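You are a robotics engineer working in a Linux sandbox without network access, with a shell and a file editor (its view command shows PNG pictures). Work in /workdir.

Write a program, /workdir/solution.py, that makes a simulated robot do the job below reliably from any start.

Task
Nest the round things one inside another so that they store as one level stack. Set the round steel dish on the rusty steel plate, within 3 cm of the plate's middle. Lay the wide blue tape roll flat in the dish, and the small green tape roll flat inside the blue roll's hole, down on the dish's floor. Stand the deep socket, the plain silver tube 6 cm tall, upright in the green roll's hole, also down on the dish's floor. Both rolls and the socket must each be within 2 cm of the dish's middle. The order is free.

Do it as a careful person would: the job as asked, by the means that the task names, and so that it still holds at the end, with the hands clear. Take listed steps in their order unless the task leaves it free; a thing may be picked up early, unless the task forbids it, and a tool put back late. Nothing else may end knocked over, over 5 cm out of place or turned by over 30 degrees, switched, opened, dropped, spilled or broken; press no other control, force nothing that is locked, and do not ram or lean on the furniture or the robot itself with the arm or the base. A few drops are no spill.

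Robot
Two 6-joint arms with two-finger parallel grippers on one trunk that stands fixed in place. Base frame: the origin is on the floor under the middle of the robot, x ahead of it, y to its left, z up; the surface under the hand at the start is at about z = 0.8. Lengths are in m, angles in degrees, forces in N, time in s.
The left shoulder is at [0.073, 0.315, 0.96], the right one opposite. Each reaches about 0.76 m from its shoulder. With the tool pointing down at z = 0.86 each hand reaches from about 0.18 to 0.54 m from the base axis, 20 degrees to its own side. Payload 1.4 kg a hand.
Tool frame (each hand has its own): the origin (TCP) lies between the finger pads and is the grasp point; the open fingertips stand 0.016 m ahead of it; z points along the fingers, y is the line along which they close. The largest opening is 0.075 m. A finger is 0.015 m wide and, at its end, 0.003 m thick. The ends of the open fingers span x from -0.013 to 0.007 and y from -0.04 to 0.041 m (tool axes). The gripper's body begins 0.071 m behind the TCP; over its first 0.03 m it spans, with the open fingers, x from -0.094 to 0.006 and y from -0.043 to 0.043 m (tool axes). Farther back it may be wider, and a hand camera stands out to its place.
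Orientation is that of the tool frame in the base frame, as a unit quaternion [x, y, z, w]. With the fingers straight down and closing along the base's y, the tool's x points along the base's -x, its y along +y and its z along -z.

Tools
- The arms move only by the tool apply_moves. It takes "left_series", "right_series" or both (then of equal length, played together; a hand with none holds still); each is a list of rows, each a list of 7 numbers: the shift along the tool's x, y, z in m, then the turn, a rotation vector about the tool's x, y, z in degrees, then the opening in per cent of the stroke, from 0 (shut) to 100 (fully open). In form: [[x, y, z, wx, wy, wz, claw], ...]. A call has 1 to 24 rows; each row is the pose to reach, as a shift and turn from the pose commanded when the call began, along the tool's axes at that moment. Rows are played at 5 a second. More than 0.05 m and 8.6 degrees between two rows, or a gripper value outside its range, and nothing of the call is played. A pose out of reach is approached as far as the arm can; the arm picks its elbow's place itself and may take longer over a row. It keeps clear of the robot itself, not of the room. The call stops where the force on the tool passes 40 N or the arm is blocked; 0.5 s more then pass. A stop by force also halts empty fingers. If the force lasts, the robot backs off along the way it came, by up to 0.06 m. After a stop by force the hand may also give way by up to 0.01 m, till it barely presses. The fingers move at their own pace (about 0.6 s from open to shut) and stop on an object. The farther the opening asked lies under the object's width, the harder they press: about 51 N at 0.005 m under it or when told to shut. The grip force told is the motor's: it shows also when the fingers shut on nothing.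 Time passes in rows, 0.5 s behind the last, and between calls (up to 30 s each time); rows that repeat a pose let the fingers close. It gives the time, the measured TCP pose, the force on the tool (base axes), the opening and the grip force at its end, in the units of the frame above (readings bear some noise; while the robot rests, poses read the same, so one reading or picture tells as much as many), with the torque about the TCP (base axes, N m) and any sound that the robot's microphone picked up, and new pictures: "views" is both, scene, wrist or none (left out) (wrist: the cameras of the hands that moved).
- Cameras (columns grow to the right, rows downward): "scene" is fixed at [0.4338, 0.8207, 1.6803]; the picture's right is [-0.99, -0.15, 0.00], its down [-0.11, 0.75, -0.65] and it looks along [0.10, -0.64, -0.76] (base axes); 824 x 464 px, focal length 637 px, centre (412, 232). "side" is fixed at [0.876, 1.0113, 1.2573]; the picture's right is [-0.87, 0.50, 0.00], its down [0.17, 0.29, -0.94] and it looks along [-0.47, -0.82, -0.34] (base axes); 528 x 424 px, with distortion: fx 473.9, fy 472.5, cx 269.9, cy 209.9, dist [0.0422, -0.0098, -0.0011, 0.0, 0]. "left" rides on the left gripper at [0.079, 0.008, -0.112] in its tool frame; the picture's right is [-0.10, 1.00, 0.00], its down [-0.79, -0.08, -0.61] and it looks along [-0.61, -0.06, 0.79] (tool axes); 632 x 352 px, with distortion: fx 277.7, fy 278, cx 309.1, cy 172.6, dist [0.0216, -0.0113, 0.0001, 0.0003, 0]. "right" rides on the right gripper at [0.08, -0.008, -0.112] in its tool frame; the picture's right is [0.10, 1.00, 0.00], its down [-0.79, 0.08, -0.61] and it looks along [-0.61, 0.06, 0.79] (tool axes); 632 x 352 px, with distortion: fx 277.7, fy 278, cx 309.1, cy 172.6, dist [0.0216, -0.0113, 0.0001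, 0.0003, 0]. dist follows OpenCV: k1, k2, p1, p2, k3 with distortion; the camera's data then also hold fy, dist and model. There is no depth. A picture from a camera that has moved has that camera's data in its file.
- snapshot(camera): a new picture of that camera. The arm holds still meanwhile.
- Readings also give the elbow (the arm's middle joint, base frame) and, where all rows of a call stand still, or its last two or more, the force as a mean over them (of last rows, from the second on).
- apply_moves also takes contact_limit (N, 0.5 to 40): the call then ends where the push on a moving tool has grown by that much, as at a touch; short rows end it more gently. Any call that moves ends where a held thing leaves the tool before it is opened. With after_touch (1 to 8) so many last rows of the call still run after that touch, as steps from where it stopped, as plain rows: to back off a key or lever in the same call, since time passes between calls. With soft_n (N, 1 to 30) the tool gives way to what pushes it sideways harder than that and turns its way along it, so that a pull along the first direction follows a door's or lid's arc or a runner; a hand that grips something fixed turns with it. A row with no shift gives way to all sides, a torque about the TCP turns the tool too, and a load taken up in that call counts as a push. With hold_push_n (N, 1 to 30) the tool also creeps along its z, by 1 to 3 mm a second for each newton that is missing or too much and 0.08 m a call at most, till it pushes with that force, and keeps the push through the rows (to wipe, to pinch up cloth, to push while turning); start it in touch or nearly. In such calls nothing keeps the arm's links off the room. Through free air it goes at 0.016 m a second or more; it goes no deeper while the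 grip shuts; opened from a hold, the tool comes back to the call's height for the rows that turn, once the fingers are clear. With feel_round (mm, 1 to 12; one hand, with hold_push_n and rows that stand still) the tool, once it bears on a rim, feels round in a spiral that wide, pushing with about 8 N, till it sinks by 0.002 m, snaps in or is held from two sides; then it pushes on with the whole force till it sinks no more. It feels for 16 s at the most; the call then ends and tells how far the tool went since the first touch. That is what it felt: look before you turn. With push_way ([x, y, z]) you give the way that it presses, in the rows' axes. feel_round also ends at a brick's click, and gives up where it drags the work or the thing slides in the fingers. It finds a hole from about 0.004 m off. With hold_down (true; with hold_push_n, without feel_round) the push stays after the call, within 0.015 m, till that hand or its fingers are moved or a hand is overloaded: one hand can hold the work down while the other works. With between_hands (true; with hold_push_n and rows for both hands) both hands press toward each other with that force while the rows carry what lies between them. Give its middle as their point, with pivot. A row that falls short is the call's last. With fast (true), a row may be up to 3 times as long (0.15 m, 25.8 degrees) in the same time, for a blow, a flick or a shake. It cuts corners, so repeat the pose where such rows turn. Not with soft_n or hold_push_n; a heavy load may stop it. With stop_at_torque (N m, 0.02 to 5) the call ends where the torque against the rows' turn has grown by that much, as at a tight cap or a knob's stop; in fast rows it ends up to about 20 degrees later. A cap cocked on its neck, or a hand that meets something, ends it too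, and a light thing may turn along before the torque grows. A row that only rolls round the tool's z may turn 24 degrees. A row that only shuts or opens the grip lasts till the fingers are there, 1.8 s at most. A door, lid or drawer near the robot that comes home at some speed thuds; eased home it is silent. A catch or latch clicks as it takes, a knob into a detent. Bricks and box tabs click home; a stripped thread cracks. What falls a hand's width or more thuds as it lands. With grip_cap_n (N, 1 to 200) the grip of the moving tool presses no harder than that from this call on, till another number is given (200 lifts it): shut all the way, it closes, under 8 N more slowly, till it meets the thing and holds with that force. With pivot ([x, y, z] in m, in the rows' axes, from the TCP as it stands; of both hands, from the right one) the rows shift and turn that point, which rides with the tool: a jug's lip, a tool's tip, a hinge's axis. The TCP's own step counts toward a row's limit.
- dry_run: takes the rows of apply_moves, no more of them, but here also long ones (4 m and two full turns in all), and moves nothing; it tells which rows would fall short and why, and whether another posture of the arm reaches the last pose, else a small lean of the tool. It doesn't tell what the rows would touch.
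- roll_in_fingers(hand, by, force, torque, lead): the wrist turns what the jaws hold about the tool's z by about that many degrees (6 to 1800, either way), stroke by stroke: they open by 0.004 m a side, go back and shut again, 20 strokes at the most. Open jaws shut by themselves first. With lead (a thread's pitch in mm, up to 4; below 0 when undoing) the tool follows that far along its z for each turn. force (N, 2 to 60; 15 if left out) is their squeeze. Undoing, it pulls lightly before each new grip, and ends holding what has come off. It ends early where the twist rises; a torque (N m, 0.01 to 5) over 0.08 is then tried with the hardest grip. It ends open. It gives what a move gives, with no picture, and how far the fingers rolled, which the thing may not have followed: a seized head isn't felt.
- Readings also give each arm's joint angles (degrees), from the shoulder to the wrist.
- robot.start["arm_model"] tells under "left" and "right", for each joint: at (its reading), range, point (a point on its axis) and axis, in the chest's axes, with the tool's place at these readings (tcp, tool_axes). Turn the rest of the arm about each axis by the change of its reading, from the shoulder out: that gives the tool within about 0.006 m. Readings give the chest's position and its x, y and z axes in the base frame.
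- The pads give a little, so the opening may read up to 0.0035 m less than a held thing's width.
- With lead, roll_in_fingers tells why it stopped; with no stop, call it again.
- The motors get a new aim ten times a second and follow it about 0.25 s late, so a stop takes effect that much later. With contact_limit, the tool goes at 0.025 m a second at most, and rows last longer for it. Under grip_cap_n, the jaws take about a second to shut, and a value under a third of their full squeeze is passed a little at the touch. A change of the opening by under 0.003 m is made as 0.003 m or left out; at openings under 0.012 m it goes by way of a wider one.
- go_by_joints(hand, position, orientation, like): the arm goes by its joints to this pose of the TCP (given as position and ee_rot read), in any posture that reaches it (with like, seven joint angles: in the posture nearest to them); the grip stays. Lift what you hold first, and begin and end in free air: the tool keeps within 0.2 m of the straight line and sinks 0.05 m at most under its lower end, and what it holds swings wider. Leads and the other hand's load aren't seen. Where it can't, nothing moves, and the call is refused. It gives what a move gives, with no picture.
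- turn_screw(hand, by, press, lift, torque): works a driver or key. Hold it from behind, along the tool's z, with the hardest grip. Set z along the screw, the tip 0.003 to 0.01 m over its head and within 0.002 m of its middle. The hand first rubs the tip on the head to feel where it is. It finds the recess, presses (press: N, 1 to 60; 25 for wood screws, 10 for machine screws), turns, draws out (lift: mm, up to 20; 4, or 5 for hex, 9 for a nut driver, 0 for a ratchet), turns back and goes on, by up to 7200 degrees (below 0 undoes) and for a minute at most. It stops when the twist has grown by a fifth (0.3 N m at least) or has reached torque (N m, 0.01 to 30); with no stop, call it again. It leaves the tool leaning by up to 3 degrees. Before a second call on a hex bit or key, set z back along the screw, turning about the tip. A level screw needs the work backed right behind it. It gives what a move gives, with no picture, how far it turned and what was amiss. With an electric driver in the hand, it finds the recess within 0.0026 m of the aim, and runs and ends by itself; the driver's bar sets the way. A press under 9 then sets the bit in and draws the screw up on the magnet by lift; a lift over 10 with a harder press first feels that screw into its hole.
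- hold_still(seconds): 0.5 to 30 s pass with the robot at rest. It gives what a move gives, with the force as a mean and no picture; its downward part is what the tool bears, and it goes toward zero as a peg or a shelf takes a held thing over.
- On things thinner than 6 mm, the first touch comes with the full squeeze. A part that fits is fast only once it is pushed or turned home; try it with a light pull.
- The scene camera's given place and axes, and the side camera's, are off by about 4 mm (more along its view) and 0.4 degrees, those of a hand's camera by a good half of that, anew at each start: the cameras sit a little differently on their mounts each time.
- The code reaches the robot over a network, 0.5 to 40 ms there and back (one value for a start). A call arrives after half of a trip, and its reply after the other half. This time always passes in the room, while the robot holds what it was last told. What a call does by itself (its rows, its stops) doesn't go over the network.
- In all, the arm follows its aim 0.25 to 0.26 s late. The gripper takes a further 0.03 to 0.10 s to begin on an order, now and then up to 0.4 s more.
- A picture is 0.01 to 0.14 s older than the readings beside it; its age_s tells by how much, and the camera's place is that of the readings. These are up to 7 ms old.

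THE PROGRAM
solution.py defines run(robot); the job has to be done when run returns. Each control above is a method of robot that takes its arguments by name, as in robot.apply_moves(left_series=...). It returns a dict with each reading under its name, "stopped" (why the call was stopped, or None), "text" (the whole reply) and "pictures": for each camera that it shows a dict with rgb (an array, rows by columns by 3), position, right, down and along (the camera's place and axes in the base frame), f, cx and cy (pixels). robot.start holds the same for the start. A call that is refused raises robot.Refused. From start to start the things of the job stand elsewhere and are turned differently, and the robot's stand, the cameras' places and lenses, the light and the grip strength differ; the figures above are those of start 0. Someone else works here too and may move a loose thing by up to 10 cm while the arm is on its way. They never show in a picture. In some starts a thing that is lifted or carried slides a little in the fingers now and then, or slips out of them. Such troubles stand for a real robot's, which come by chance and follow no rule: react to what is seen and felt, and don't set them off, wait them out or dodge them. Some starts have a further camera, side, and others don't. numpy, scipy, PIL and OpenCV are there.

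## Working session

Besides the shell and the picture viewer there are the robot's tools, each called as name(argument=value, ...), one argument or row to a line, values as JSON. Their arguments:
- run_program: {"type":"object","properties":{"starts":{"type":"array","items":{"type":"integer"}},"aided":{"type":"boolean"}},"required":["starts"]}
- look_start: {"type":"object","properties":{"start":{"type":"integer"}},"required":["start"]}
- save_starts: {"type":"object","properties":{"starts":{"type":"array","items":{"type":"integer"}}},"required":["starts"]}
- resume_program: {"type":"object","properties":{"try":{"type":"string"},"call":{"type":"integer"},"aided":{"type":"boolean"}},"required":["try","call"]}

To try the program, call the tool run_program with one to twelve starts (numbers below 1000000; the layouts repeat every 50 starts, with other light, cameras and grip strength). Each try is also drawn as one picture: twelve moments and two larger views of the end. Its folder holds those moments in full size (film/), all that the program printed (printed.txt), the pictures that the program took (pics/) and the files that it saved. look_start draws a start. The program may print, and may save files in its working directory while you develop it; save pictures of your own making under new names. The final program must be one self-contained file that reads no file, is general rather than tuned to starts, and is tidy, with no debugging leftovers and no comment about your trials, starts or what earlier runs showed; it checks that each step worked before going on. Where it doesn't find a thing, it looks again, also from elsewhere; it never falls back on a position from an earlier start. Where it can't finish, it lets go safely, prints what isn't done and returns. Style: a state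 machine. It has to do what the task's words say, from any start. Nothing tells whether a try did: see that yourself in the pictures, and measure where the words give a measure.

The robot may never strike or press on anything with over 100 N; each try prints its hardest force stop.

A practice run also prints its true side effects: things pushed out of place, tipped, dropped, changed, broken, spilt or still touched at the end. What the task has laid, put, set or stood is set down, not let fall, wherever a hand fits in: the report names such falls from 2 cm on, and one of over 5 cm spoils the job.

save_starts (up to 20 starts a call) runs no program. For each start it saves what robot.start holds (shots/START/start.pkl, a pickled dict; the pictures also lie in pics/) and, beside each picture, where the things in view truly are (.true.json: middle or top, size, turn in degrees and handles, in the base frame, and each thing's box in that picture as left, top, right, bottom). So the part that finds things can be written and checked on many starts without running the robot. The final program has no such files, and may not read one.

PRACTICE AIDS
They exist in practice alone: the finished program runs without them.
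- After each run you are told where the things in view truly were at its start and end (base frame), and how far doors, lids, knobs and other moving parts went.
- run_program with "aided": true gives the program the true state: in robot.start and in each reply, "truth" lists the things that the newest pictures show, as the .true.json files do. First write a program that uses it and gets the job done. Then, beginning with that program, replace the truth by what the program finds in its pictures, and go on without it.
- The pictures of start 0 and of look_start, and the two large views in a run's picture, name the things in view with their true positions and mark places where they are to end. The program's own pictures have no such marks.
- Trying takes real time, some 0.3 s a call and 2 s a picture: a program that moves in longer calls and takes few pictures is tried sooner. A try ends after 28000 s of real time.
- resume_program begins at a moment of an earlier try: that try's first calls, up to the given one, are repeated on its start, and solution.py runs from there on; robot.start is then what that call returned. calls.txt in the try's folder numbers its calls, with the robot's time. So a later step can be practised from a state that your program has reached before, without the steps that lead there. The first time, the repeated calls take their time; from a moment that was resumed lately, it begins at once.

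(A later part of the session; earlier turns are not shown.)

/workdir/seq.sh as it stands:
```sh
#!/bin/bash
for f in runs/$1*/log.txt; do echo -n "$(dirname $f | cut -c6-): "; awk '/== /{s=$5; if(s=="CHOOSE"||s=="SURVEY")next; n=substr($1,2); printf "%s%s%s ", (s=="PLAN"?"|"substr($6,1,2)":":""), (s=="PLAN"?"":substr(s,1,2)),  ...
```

run_program(
  starts=[308,403,407,410,415,418,419,420,422,426,429,432],
  aided=true,
)

```text
start 308: the program ran to its end; ended at 431 s after 205 calls; force stops 0; side effects: none; picture: runs/030_start308/film.png
truly, at the start (base frame, m): steel parts dish middle [0.434, 0.258, 0.821], turned 40.0 degrees; steel plate middle [0.458, -0.041, 0.806], turned -126.0 degrees; masking tape middle [0.407, -0.27, 0.812], turned 163.0 degrees; insulating tape middle [0.629, 0.273, 0.809], turned -34.0 degrees; deep socket middle [0.718, 0.115, 0.994], turned -90.0 degrees; red pail middle [0.674, -0.4, 0.98], turned -90.0 degrees; bit brace middle [0.708, -0.365, 0.963], turned 32.0 degrees; drift punch middle [0.675, -0.128, 0.976], turned -70.0 degrees; pail handle middle [0.628, -0.531, 1.023], turned to -0.0 degrees (shut 0.0, open 237.0); ball bearing race middle [0.66, -0.068, 0.97], turned -90.0 degrees; rusty 11 mm combination wrench middle [0.718, -0.145, 0.968], turned -2.0 degrees; rusty 11 mm combination wrench middle [0.653, 0.052, 0.968], turned -88.0 degrees; 9 mm combination wrench middle [0.713, -0.115, 0.968], turned -10.0 degrees; 3/8 in combination wrench middle [0.67, 0.051, 0.975], turned -76.0 degrees; 10 mm combination wrench middle [0.685, 0.061, 0.968], turned -94.0 degrees; perforated steel strip middle [0.752, -0.441, 1.027], turned -92.0 degrees
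truly, at the end (base frame, m): steel parts dish middle [0.458, -0.041, 0.833], turned 13.0 degrees; steel plate middle [0.458, -0.041, 0.806], turned -126.0 degrees; masking tape middle [0.457, -0.038, 0.838], turned -147.0 degrees; insulating tape middle [0.46, -0.04, 0.835], turned -69.0 degrees; deep socket middle [0.462, -0.04, 0.856], turned -107.0 degrees; pail handle middle [0.628, -0.531, 1.023], turned to -0.0 degrees (shut 0.0, open 237.0); red pail middle [0.674, -0.4, 0.98], turned -90.0 degrees; bit brace middle [0.708, -0.365, 0.963], turned 32.0 degrees
truly, parts that move: pail handle turns from 0 (shut) to 237 (open) degrees: -0 at the start, -0 to -0 on the way, -0 at the end; steel case lid turns from 0 (shut) to 100 (open) degrees: -0 at the start, -0 to -0 on the way, -0 at the end
All four things are nested on the plate.

start 403: the program ran to its end; ended at 357 s after 189 calls; force stops 0; side effects: none; picture: runs/030_start403/film.png
truly, at the start (base frame, m): steel parts dish middle [0.425, 0.348, 0.821], turned -172.0 degrees; steel plate middle [0.449, 0.07, 0.806], turned -164.0 degrees; masking tape middle [0.423, -0.152, 0.812], turned 152.0 degrees; insulating tape middle [0.669, 0.226, 0.809], turned -59.0 degrees; deep socket middle [0.718, 0.115, 0.994], turned -90.0 degrees; red pail middle [0.674, -0.4, 0.98], turned -90.0 degrees; drift punch middle [0.675, -0.128, 0.976], turned -70.0 degrees; ball bearing race middle [0.66, -0.068, 0.97], turned -90.0 degrees; rusty 11 mm combination wrench middle [0.718, -0.145, 0.968], turned -2.0 degrees; rusty 11 mm combination wrench middle [0.653, 0.052, 0.968], turned -88.0 degrees; 9 mm combination wrench middle [0.713, -0.115, 0.968], turned -10.0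 degrees; 3/8 in combination wrench middle [0.67, 0.051, 0.975], turned -76.0 degrees; 10 mm combination wrench middle [0.685, 0.061, 0.968], turned -94.0 degrees; perforated steel strip middle [0.752, -0.441, 1.027], turned -92.0 degrees; spark plug box middle [0.757, -0.129, 0.986], turned -60.0 degrees; rivet tin middle [0.72, 0.05, 0.982], turned -82.0 degrees
truly, at the end (base frame, m): steel parts dish middle [0.449, 0.069, 0.833], turned 154.0 degrees; steel plate middle [0.449, 0.07, 0.806], turned -164.0 degrees; masking tape middle [0.445, 0.07, 0.838], turned -162.0 degrees; insulating tape middle [0.449, 0.067, 0.835], turned -61.0 degrees; deep socket middle [0.448, 0.066, 0.856], turned -96.0 degrees; red pail middle [0.674, -0.4, 0.98], turned -90.0 degrees
truly, parts that move: steel case lid turns from 0 (shut) to 100 (open) degrees: -0 at the start, -0 to -0 on the way, -0 at the end; pail handle turns from 0 (shut) to 237 (open) degrees: -0 at the start, -0 to -0 on the way, -0 at the end
All four things are nested on the plate.

start 407: the program ran to its end; ended at 449 s after 219 calls; force stops 0; side effects: none; picture: runs/030_start407/film.png
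truly, at the start (base frame, m): steel parts dish middle [0.517, 0.34, 0.821], turned -37.0 degrees; steel plate middle [0.43, 0.022, 0.806], turned 51.0 degrees; masking tape middle [0.369, -0.195, 0.812], turned 35.0 degrees; insulating tape middle [0.733, 0.239, 0.809], turned 71.0 degrees; deep socket middle [0.668, 0.065, 0.994], turned -90.0 degrees; drift punch middle [0.625, -0.178, 0.976], turned -70.0 degrees; red pail middle [0.624, -0.45, 0.98], turned -90.0 degrees; ball bearing race middle [0.61, -0.118, 0.97], turned -90.0 degrees; rusty 11 mm combination wrench middle [0.668, -0.195, 0.968], turned -2.0 degrees; 9 mm combination wrench middle [0.663, -0.165, 0.968], turned -10.0 degrees; pail handle middle [0.578, -0.581, 1.023], turned to -0.0 degrees (shut 0.0, open 237.0); spark plug box middle [0.707, -0.179, 0.986], turned -60.0 degrees; rusty 11 mm combination wrench middle [0.603, 0.002, 0.968], turned -88.0 degrees; steel case lid middle [0.667, -0.068, 0.961], turned to -0.0 degrees (shut 0.0, open 100.0); 3/8 in combination wrench middle [0.62, 0.001, 0.975], turned -76.0 degrees
truly, at the end (base frame, m): steel parts dish middle [0.431, 0.021, 0.833], turned -73.0 degrees; steel plate middle [0.43, 0.022, 0.806], turned 51.0 degrees; masking tape middle [0.431, 0.025, 0.838], turned 65.0 degrees; insulating tape middle [0.433, 0.02, 0.835], turned 39.0 degrees; deep socket middle [0.433, 0.02, 0.856], turned -103.0 degrees; pail handle middle [0.578, -0.581, 1.023], turned to -0.0 degrees (shut 0.0, open 237.0); red pail middle [0.624, -0.45, 0.98], turned -90.0 degrees; drift punch middle [0.625, -0.178, 0.976], turned -70.0 degrees; perforated steel strip middle [0.702, -0.491, 1.027], turned -92.0 degrees
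truly, parts that move: pail handle turns from 0 (shut) to 237 (open) degrees: -0 at the start, -0 to -0 on the way, -0 at the end; steel case lid turns from 0 (shut) to 100 (open) degrees: -0 at the start, -0 to -0 on the way, -0 at the end
grasp: the left arm stopped: stopped in row 9 (left hand): the held thing left the tool; the commanded pose is now the measured one
grasp: the left arm stopped: stopped in row 8 (left hand): the held thing left the tool; the commanded pose is now the measured one
All four things are nested on the plate.

start 410: the program ran to its end; ended at 372 s after 187 calls; force stops 0; side effects: none; picture: runs/030_start410/film.png
truly, at the start (base frame, m): steel parts dish middle [0.399, 0.377, 0.821], turned -23.0 degrees; steel plate middle [0.314, 0.025, 0.806], turned -173.0 degrees; masking tape middle [0.285, -0.183, 0.812], turned 102.0 degrees; insulating tape middle [0.699, 0.309, 0.809], turned -104.0 degrees; deep socket middle [0.618, 0.115, 0.994], turned -90.0 degrees; drift punch middle [0.575, -0.128, 0.976], turned -70.0 degrees; ball bearing race middle [0.56, -0.068, 0.97], turned -90.0 degrees; rusty 11 mm combination wrench middle [0.618, -0.145, 0.968], turned -2.0 degrees; red pail middle [0.574, -0.4, 0.98], turned -90.0 degrees; 9 mm combination wrench middle [0.613, -0.115, 0.968], turned -10.0 degrees; spark plug box middle [0.657, -0.129, 0.986], turned -60.0 degrees; rusty 11 mm combination wrench middle [0.553, 0.052, 0.968], turned -88.0 degrees; 3/8 in combination wrench middle [0.57, 0.051, 0.975], turned -76.0 degrees; steel case lid middle [0.617, -0.018, 0.961], turned to -0.0 degrees (shut 0.0, open 100.0); rivet tin middle [0.62, 0.05, 0.982], turned -82.0 degrees; orange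 lot tag middle [0.663, -0.021, 1.015], its own corners [[0.672, 0.017, 1.067], [0.625, -0.039, 0.966], [0.654, -0.06, 0.964], [0.703, -0.001, 1.063]], 72% lying open
truly, at the end (base frame, m): steel parts dish middle [0.313, 0.023, 0.833], turned -79.0 degrees; steel plate middle [0.314, 0.025, 0.806], turned -173.0 degrees; masking tape middle [0.316, 0.019, 0.838], turned 119.0 degrees; insulating tape middle [0.31, 0.023, 0.835], turned -157.0 degrees; deep socket middle [0.311, 0.022, 0.856], turned -111.0 degrees; red pail middle [0.574, -0.4, 0.98], turned -90.0 degrees; perforated steel strip middle [0.652, -0.441, 1.027], turned -92.0 degrees; drift punch middle [0.575, -0.128, 0.976], turned -70.0 degrees; flat file middle [0.684, -0.366, 0.998], turned -92.0 degrees; rusty 11 mm combination wrench middle [0.618, -0.145, 0.968], turned -2.0 degrees
truly, parts that move: steel case lid turns from 0 (shut) to 100 (open) degrees: -0 at the start, -0 to -0 on the way, -0 at the end
All four things are nested on the plate.

start 415: the program ran to its end; ended at 399 s after 209 calls; force stops 0; side effects: none; picture: runs/030_start415/film.png
truly, at the start (base frame, m): steel parts dish middle [0.454, 0.203, 0.821], turned -25.0 degrees; steel plate middle [0.377, -0.027, 0.806], turned -97.0 degrees; masking tape middle [0.371, -0.234, 0.812], turned 32.0 degrees; insulating tape middle [0.682, 0.161, 0.809], turned 9.0 degrees; deep socket middle [0.668, 0.065, 0.994], turned -90.0 degrees; drift punch middle [0.625, -0.178, 0.976], turned -70.0 degrees; red pail middle [0.624, -0.45, 0.98], turned -90.0 degrees; ball bearing race middle [0.61, -0.118, 0.97], turned -90.0 degrees; rusty 11 mm combination wrench middle [0.603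, 0.002, 0.968], turned -88.0 degrees; 3/8 in combination wrench middle [0.62, 0.001, 0.975], turned -76.0 degrees; 10 mm combination wrench middle [0.635, 0.011, 0.968], turned -94.0 degrees; rusty 11 mm combination wrench middle [0.668, -0.195, 0.968], turned -2.0 degrees; 9 mm combination wrench middle [0.663, -0.165, 0.968], turned -10.0 degrees; rivet tin middle [0.67, 0.0, 0.982], turned -82.0 degrees; steel tool case middle [0.667, -0.068, 0.881], turned -90.0 degrees; spark plug box middle [0.707, -0.179, 0.986], turned -60.0 degrees
truly, at the end (base frame, m): steel parts dish middle [0.377, -0.029, 0.833], turned -63.0 degrees; steel plate middle [0.377, -0.027, 0.806], turned -97.0 degrees; masking tape middle [0.377, -0.032, 0.838], turned 54.0 degrees; insulating tape middle [0.375, -0.025, 0.835], turned -36.0 degrees; deep socket middle [0.377, -0.027, 0.856], turned -119.0 degrees; red pail middle [0.624, -0.45, 0.98], turned -90.0 degrees; drift punch middle [0.625, -0.178, 0.976], turned -70.0 degrees
truly, parts that move: steel case lid turns from 0 (shut) to 100 (open) degrees: -0 at the start, -0 to -0 on the way, -0 at the end
All four things are nested on the plate.

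start 418: the program ran to its end; ended at 398 s after 199 calls; force stops 0; side effects: none; picture: runs/030_start418/film.png
truly, at the start (base frame, m): steel parts dish middle [0.494, 0.378, 0.821], turned -113.0 degrees; steel plate middle [0.511, -0.011, 0.806], turned -91.0 degrees; masking tape middle [0.409, -0.248, 0.812], turned -172.0 degrees; insulating tape middle [0.656, 0.2, 0.809], turned 146.0 degrees; deep socket middle [0.718, 0.115, 0.994], turned -90.0 degrees; red pail middle [0.675, -0.4, 0.98], turned -90.0 degrees; drift punch middle [0.675, -0.128, 0.976], turned -70.0 degrees; ball bearing race middle [0.66, -0.068, 0.97], turned -90.0 degrees; rusty 11 mm combination wrench middle [0.718, -0.145, 0.968], turned -2.0 degrees; 9 mm combination wrench middle [0.713, -0.115, 0.968], turned -10.0 degrees; perforated steel strip middle [0.754, -0.44, 1.027], turned -105.0 degrees; spark plug box middle [0.757, -0.129, 0.986], turned -60.0 degrees; steel case lid middle [0.717, -0.018, 0.961], turned to -0.0 degrees (shut 0.0, open 100.0); flat file middle [0.785, -0.367, 0.998], turned -93.0 degrees; rusty 11 mm combination wrench middle [0.653, 0.052, 0.968], turned -88.0 degrees
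truly, at the end (base frame, m): steel parts dish middle [0.509, -0.013, 0.833], turned -146.0 degrees; steel plate middle [0.511, -0.011, 0.806], turned -91.0 degrees; masking tape middle [0.508, -0.01, 0.838], turned -134.0 degrees; insulating tape middle [0.511, -0.013, 0.835], turned 107.0 degrees; deep socket middle [0.512, -0.014, 0.856], turned -103.0 degrees; pail handle middle [0.629, -0.531, 1.023], turned to -0.0 degrees (shut 0.0, open 237.0); red pail middle [0.675, -0.4, 0.98], turned -90.0 degrees
truly, parts that move: steel case lid turns from 0 (shut) to 100 (open) degrees: -0 at the start, -0 to -0 on the way, -0 at the end; pail handle turns from 0 (shut) to 237 (open) degrees: -0 at the start, -0 to -0 on the way, -0 at the end
All four things are nested on the plate.

start 419: the program ran to its end; ended at 376 s after 185 calls; force stops 0; side effects: none; picture: runs/030_start419/film.png
truly, at the start (base frame, m): steel parts dish middle [0.493, 0.265, 0.821], turned 1.0 degrees; steel plate middle [0.299, 0.034, 0.806], turned 65.0 degrees; masking tape middle [0.284, -0.211, 0.812], turned 177.0 degrees; insulating tape middle [0.65, 0.19, 0.809], turned -172.0 degrees; deep socket middle [0.618, 0.115, 0.994], turned -90.0 degrees; drift punch middle [0.575, -0.128, 0.976], turned -70.0 degrees; ball bearing race middle [0.56, -0.068, 0.97], turned -90.0 degrees; bit brace middle [0.608, -0.365, 0.963], turned 32.0 degrees; rusty 11 mm combination wrench middle [0.618, -0.145, 0.968], turned -2.0 degrees; 9 mm combination wrench middle [0.613, -0.115, 0.968], turned -10.0 degrees; red pail middle [0.574, -0.4, 0.98], turned -90.0 degrees; rusty 11 mm combination wrench middle [0.553, 0.052, 0.968], turned -88.0 degrees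; spark plug box middle [0.657, -0.129, 0.986], turned -60.0 degrees; steel tool case middle [0.617, -0.018, 0.881], turned -90.0 degrees; 10 mm combination wrench middle [0.585, 0.061, 0.968], turned -94.0 degrees; 3/8 in combination wrench middle [0.57, 0.051, 0.975], turned -76.0 degrees
truly, at the end (base frame, m): steel parts dish middle [0.3, 0.034, 0.833], turned -33.0 degrees; steel plate middle [0.299, 0.034, 0.806], turned 65.0 degrees; masking tape middle [0.301, 0.032, 0.838], turned -162.0 degrees; insulating tape middle [0.298, 0.034, 0.835], turned 143.0 degrees; deep socket middle [0.298, 0.034, 0.856], turned -120.0 degrees; pail handle middle [0.528, -0.531, 1.023], turned to -0.0 degrees (shut 0.0, open 237.0); red pail middle [0.574, -0.4, 0.98], turned -90.0 degrees; bit brace middle [0.608, -0.365, 0.963], turned 32.0 degrees; screw jack middle [0.615, -0.478, 0.921], turned -90.0 degrees; perforated steel strip middle [0.652, -0.441, 1.027], turned -92.0 degrees; drift punch middle [0.575, -0.128, 0.976], turned -70.0 degrees; flat file middle [0.684, -0.366, 0.998], turned -92.0 degrees
truly, parts that move: steel case lid turns from 0 (shut) to 100 (open) degrees: -0 at the start, -0 to -0 on the way, -0 at the end; pail handle turns from 0 (shut) to 237 (open) degrees: -0 at the start, -0 to -0 on the way, -0 at the end
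All four things are nested on the plate.

start 420: the program ran to its end; ended at 421 s after 216 calls; force stops 0; side effects: none; picture: runs/030_start420/film.png
truly, at the start (base frame, m): steel parts dish middle [0.481, 0.344, 0.821], turned 119.0 degrees; steel plate middle [0.423, 0.014, 0.806], turned -92.0 degrees; masking tape middle [0.371, -0.24, 0.812], turned -175.0 degrees; insulating tape middle [0.752, 0.188, 0.809], turned -171.0 degrees; deep socket middle [0.668, 0.065, 0.994], turned -90.0 degrees; red pail middle [0.624, -0.45, 0.98], turned -90.0 degrees; drift punch middle [0.625, -0.178, 0.976], turned -70.0 degrees; ball bearing race middle [0.61, -0.118, 0.97], turned -90.0 degrees; rusty 11 mm combination wrench middle [0.668, -0.195, 0.968], turned -2.0 degrees; 9 mm combination wrench middle [0.663, -0.165, 0.968], turned -10.0 degrees; pail handle middle [0.578, -0.581, 1.023], turned to -0.0 degrees (shut 0.0, open 237.0); spark plug box middle [0.707, -0.179, 0.986], turned -60.0 degrees; rusty 11 mm combination wrench middle [0.603, 0.002, 0.968], turned -88.0 degrees; steel case lid middle [0.667, -0.068, 0.961], turned to -0.0 degrees (shut 0.0, open 100.0); 3/8 in combination wrench middle [0.62, 0.001, 0.975], turned -76.0 degrees
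truly, at the end (base frame, m): steel parts dish middle [0.425, 0.014, 0.833], turned 70.0 degrees; steel plate middle [0.423, 0.014, 0.806], turned -92.0 degrees; masking tape middle [0.425, 0.011, 0.838], turned -154.0 degrees; insulating tape middle [0.421, 0.014, 0.835], turned 153.0 degrees; deep socket middle [0.422, 0.013, 0.856], turned -107.0 degrees; pail handle middle [0.578, -0.581, 1.023], turned to -0.0 degrees (shut 0.0, open 237.0); red pail middle [0.624, -0.45, 0.98], turned -90.0 degrees; drift punch middle [0.625, -0.178, 0.976], turned -70.0 degrees; perforated steel strip middle [0.702, -0.491, 1.027], turned -92.0 degrees
truly, parts that move: pail handle turns from 0 (shut) to 237 (open) degrees: -0 at the start, -0 to -0 on the way, -0 at the end; steel case lid turns from 0 (shut) to 100 (open) degrees: -0 at the start, -0 to -0 on the way, -0 at the end
All four things are nested on the plate.

start 422: the program ran to its end; ended at 366 s after 182 calls; force stops 0; side effects: none; picture: runs/030_start422/film.png
truly, at the start (base frame, m): steel parts dish middle [0.476, 0.327, 0.821], turned 171.0 degrees; steel plate middle [0.317, 0.083, 0.806], turned -128.0 degrees; masking tape middle [0.418, -0.224, 0.812], turned -89.0 degrees; insulating tape middle [0.699, 0.182, 0.809], turned 108.0 degrees; deep socket middle [0.618, 0.065, 0.994], turned -90.0 degrees; bit brace middle [0.608, -0.415, 0.963], turned 32.0 degrees; drift punch middle [0.575, -0.178, 0.976], turned -70.0 degrees; red pail middle [0.574, -0.45, 0.98], turned -90.0 degrees; ball bearing race middle [0.56, -0.118, 0.97], turned -90.0 degrees; rusty 11 mm combination wrench middle [0.618, -0.195, 0.968], turned -2.0 degrees; 9 mm combination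 wrench middle [0.613, -0.165, 0.968], turned -10.0 degrees; rusty 11 mm combination wrench middle [0.553, 0.002, 0.968], turned -88.0 degrees; 10 mm combination wrench middle [0.585, 0.011, 0.968], turned -94.0 degrees; 3/8 in combination wrench middle [0.57, 0.001, 0.975], turned -76.0 degrees; hand auger middle [0.575, -0.467, 0.825], turned -89.0 degrees; pail handle middle [0.528, -0.581, 1.023], turned to -0.0 degrees (shut 0.0, open 237.0)
truly, at the end (base frame, m): steel parts dish middle [0.315, 0.081, 0.833], turned 122.0 degrees; steel plate middle [0.317, 0.083, 0.806], turned -128.0 degrees; masking tape middle [0.314, 0.082, 0.838], turned -44.0 degrees; insulating tape middle [0.317, 0.078, 0.835], turned 83.0 degrees; deep socket middle [0.317, 0.077, 0.856], turned -126.0 degrees; pail handle middle [0.528, -0.581, 1.023], turned to -0.0 degrees (shut 0.0, open 237.0); red pail middle [0.574, -0.45, 0.98], turned -90.0 degrees; bit brace middle [0.608, -0.415, 0.963], turned 32.0 degrees; screw jack middle [0.615, -0.528, 0.921], turned -90.0 degrees; drift punch middle [0.575, -0.178, 0.976], turned -70.0 degrees; hand auger middle [0.575, -0.467, 0.825], turned -89.0 degrees; perforated steel strip middle [0.652, -0.491, 1.027], turned -92.0 degrees; rusty 11 mm combination wrench middle [0.618, -0.195, 0.968], turned -2.0 degrees; ball bearing race middle [0.56, -0.118, 0.97], turned -90.0 degrees; 9 mm combination wrench middle [0.613, -0.165, 0.968], turned -10.0 degrees; flat file middle [0.684, -0.416, 0.998], turned -92.0 degrees
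truly, parts that move: pail handle turns from 0 (shut) to 237 (open) degrees: -0 at the start, -0 to -0 on the way, -0 at the end; steel case lid turns from 0 (shut) to 100 (open) degrees: -0 at the start, -0 to -0 on the way, -0 at the end
All four things are nested on the plate.

start 426: the program ran to its end; ended at 420 s after 221 calls; force stops 0; side effects: none; picture: runs/030_start426/film.png
truly, at the start (base frame, m): steel parts dish middle [0.484, 0.387, 0.821], turned -13.0 degrees; steel plate middle [0.409, 0.022, 0.806], turned -176.0 degrees; masking tape middle [0.425, -0.194, 0.812], turned -61.0 degrees; insulating tape middle [0.753, 0.307, 0.809], turned -102.0 degrees; deep socket middle [0.718, 0.115, 0.994], turned -90.0 degrees; red pail middle [0.674, -0.4, 0.98], turned -90.0 degrees; bit brace middle [0.708, -0.365, 0.963], turned 32.0 degrees; drift punch middle [0.675, -0.128, 0.976], turned -70.0 degrees; pail handle middle [0.628, -0.531, 1.023], turned to -0.0 degrees (shut 0.0, open 237.0); ball bearing race middle [0.66, -0.068, 0.97], turned -90.0 degrees; rusty 11 mm combination wrench middle [0.718, -0.145, 0.968], turned -2.0 degrees; screw jack middle [0.715, -0.478, 0.921], turned -90.0 degrees; 9 mm combination wrench middle [0.713, -0.115, 0.968], turned -10.0 degrees; perforated steel strip middle [0.752, -0.441, 1.027], turned -92.0 degrees; spark plug box middle [0.757, -0.129, 0.986], turned -60.0 degrees; steel case lid middle [0.717, -0.018, 0.961], turned to -0.0 degrees (shut 0.0, open 100.0)
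truly, at the end (base frame, m): steel parts dish middle [0.408, 0.017, 0.833], turned -53.0 degrees; steel plate middle [0.409, 0.022, 0.806], turned -176.0 degrees; masking tape middle [0.406, 0.02, 0.838], turned -18.0 degrees; insulating tape middle [0.411, 0.017, 0.835], turned -145.0 degrees; deep socket middle [0.413, 0.013, 0.856], turned -109.0 degrees; pail handle middle [0.628, -0.531, 1.023], turned to -0.0 degrees (shut 0.0, open 237.0); red pail middle [0.674, -0.4, 0.98], turned -90.0 degrees; bit brace middle [0.708, -0.365, 0.963], turned 32.0 degrees
truly, parts that move: pail handle turns from 0 (shut) to 237 (open) degrees: -0 at the start, -0 to -0 on the way, -0 at the end; steel case lid turns from 0 (shut) to 100 (open) degrees: -0 at the start, -0 to -0 on the way, -0 at the end
grasp: the left arm stopped: stopped in row 7 (left hand): the held thing left the tool; the commanded pose is now the measured one
All four things are nested on the plate.

start 429: the program ran to its end; ended at 779 s after 402 calls; force stops 0; side effects: none; picture: runs/030_start429/film.png
truly, at the start (base frame, m): steel parts dish middle [0.474, 0.231, 0.821], turned 154.0 degrees; steel plate middle [0.347, -0.014, 0.806], turned -71.0 degrees; masking tape middle [0.366, -0.259, 0.812], turned -109.0 degrees; insulating tape middle [0.695, 0.242, 0.809], turned 136.0 degrees; deep socket middle [0.668, 0.065, 0.994], turned -90.0 degrees; drift punch middle [0.625, -0.178, 0.976], turned -70.0 degrees; red pail middle [0.624, -0.45, 0.98], turned -90.0 degrees; ball bearing race middle [0.61, -0.118, 0.97], turned -90.0 degrees; rusty 11 mm combination wrench middle [0.603, 0.002, 0.968], turned -88.0 degrees; 3/8 in combination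 wrench middle [0.62, 0.001, 0.975], turned -76.0 degrees; 10 mm combination wrench middle [0.635, 0.011, 0.968], turned -94.0 degrees; rusty 11 mm combination wrench middle [0.668, -0.195, 0.968], turned -2.0 degrees; 9 mm combination wrench middle [0.663, -0.165, 0.968], turned -10.0 degrees; rivet tin middle [0.67, 0.0, 0.982], turned -82.0 degrees; spark plug box middle [0.707, -0.179, 0.986], turned -60.0 degrees; steel case lid middle [0.667, -0.068, 0.961], turned to -0.0 degrees (shut 0.0, open 100.0)
truly, at the end (base frame, m): steel parts dish middle [0.35, -0.015, 0.833], turned 118.0 degrees; steel plate middle [0.347, -0.014, 0.806], turned -71.0 degrees; masking tape middle [0.352, -0.02, 0.838], turned -76.0 degrees; insulating tape middle [0.353, -0.02, 0.835], turned 92.0 degrees; deep socket middle [0.357, -0.02, 0.856], turned 153.0 degrees; pail handle middle [0.578, -0.581, 1.023], turned to -0.0 degrees (shut 0.0, open 237.0); red pail middle [0.624, -0.45, 0.98], turned -90.0 degrees; drift punch middle [0.625, -0.178, 0.976], turned -70.0 degrees
truly, parts that move: steel case lid turns from 0 (shut) to 100 (open) degrees: -0 at the start, -0 to -0 on the way, -0 at the end; pail handle turns from 0 (shut) to 237 (open) degrees: -0 at the start, -0 to -0 on the way, -0 at the end
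grasp: the left arm stopped: stopped in row 6 (left hand): the held thing left the tool; the commanded pose is now the measured one
place: the left arm stopped: stopped in row 6 (left hand): the held thing left the tool; the commanded pose is now the measured one
grasp: the left arm stopped: stopped in row 8 (left hand): the held thing left the tool; the commanded pose is now the measured one
place: the socket does not go down level
place: the socket does not go down level
All four things are nested on the plate.

start 432: the program ran to its end; ended at 398 s after 201 calls; force stops 0; side effects: none; picture: runs/030_start432/film.png
truly, at the start (base frame, m): steel parts dish middle [0.462, 0.252, 0.821], turned -73.0 degrees; steel plate middle [0.349, -0.059, 0.806], turned -83.0 degrees; masking tape middle [0.383, -0.298, 0.812], turned 83.0 degrees; insulating tape middle [0.722, 0.265, 0.809], turned 116.0 degrees; deep socket middle [0.668, 0.065, 0.994], turned -90.0 degrees; drift punch middle [0.625, -0.178, 0.976], turned -70.0 degrees; red pail middle [0.624, -0.45, 0.98], turned -90.0 degrees; ball bearing race middle [0.61, -0.118, 0.97], turned -90.0 degrees; rusty 11 mm combination wrench middle [0.603, 0.002, 0.968], turned -88.0 degrees; rusty 11 mm combination wrench middle [0.668, -0.195, 0.968], turned -2.0 degrees; 3/8 in combination wrench middle [0.62, 0.001, 0.975], turned -76.0 degrees; 10 mm combination wrench middle [0.635, 0.011, 0.968], turned -94.0 degrees; 9 mm combination wrench middle [0.663, -0.165, 0.968], turned -10.0 degrees; pail handle middle [0.578, -0.581, 1.023], turned to -0.0 degrees (shut 0.0, open 237.0); rivet tin middle [0.67, 0.0, 0.982], turned -82.0 degrees; steel tool case middle [0.667,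 -0.068, 0.881], turned -90.0 degrees
truly, at the end (base frame, m): steel parts dish middle [0.351, -0.061, 0.833], turned -113.0 degrees; steel plate middle [0.349, -0.059, 0.806], turned -83.0 degrees; masking tape middle [0.351, -0.063, 0.838], turned 124.0 degrees; insulating tape middle [0.347, -0.057, 0.835], turned 60.0 degrees; deep socket middle [0.348, -0.056, 0.856], turned -119.0 degrees; pail handle middle [0.578, -0.581, 1.023], turned to -0.0 degrees (shut 0.0, open 237.0); red pail middle [0.624, -0.45, 0.98], turned -90.0 degrees; drift punch middle [0.625, -0.178, 0.976], turned -70.0 degrees
truly, parts that move: pail handle turns from 0 (shut) to 237 (open) degrees: -0 at the start, -0 to -0 on the way, -0 at the end; steel case lid turns from 0 (shut) to 100 (open) degrees: -0 at the start, -0 to -0 on the way, -0 at the end
All four things are nested on the plate.
```

```bash
cd /workdir && ./seq.sh 030 2>&1 | cut -c1-400
```

```text
030_start308: ns <M roll> |st: GR PL CH |gr: GR PL CH |bl: GR PL CH |so: GR PL CH |so: GR PL CH FI 
030_start403: ns <M roll> |st: GR PL SE63 PL CH |gr: GR PL CH |bl: GR PL CH |so: GR PL CH |so: GR PL CH FI 
030_start407: ns |st: GR PL CH |gr: DR <M roll> <M roll> <M roll> |gr: GR PL CH |bl: GR PL CH |so: GR RE143 CH |so: GR PL CH |so: GR RE188 CH |so: GR PL CH FI 
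030_start410: ns |st: GR PL SE62 PL CH |gr: GR PL CH |bl: GR PL CH |so: GR PL CH |so: GR PL CH FI 
030_start415: ns |st: GR PL SE63 PL CH |gr: DR |gr: GR PL CH |bl: GR PL CH |so: GR PL CH |so: GR PL CH FI 
030_start418: ns |st: GR PL CH |gr: DR <M roll> <M roll> <M roll> |gr: GR PL CH |bl: GR PL CH |so: GR PL CH |so: GR PL CH FI 
030_start419: ns |st: GR PL CH |gr: DR <M roll> <M roll> <M roll> |gr: GR PL CH |bl: GR PL CH |so: GR PL CH |so: GR PL CH FI 
030_start420: ns |st: GR PL SE62 PL CH |gr: DR <M roll> <M roll> <M roll> |gr: GR PL CH |bl: GR PL CH |so: GR PL CH |so: GR PL CH FI 
030_start422: ns |st: GR PL CH |gr: GR PL CH |bl: GR PL CH |so: GR PL CH |so: GR PL CH FI 
030_start426: ns |st: GR PL SE61 PL CH |gr: DR <M roll> <M roll> <M roll> |gr: GR PL CH |bl: GR PL CH |so: GR PL CH |so: GR RE188 CH |so: GR PL CH FI 
030_start429: ns |st: GR PL CH |gr: GR PL CH |bl: GR PL CH |so: GR RE141 CH |so: GR PL CH |so: GR PL RE189 CH |bl: |so: GR RE218 CH |so: <M [593.> GR PL CH |so: GR PL SE280 PL RE294 PL CH |so: GR PL SE331 PL RE341 PL CH |so: GR PL SE380 PL CH FI 
030_start432: ns |st: GR PL CH |gr: DR |gr: GR PL CH |bl: GR PL CH |so: GR PL CH |so: GR PL CH FI 
```

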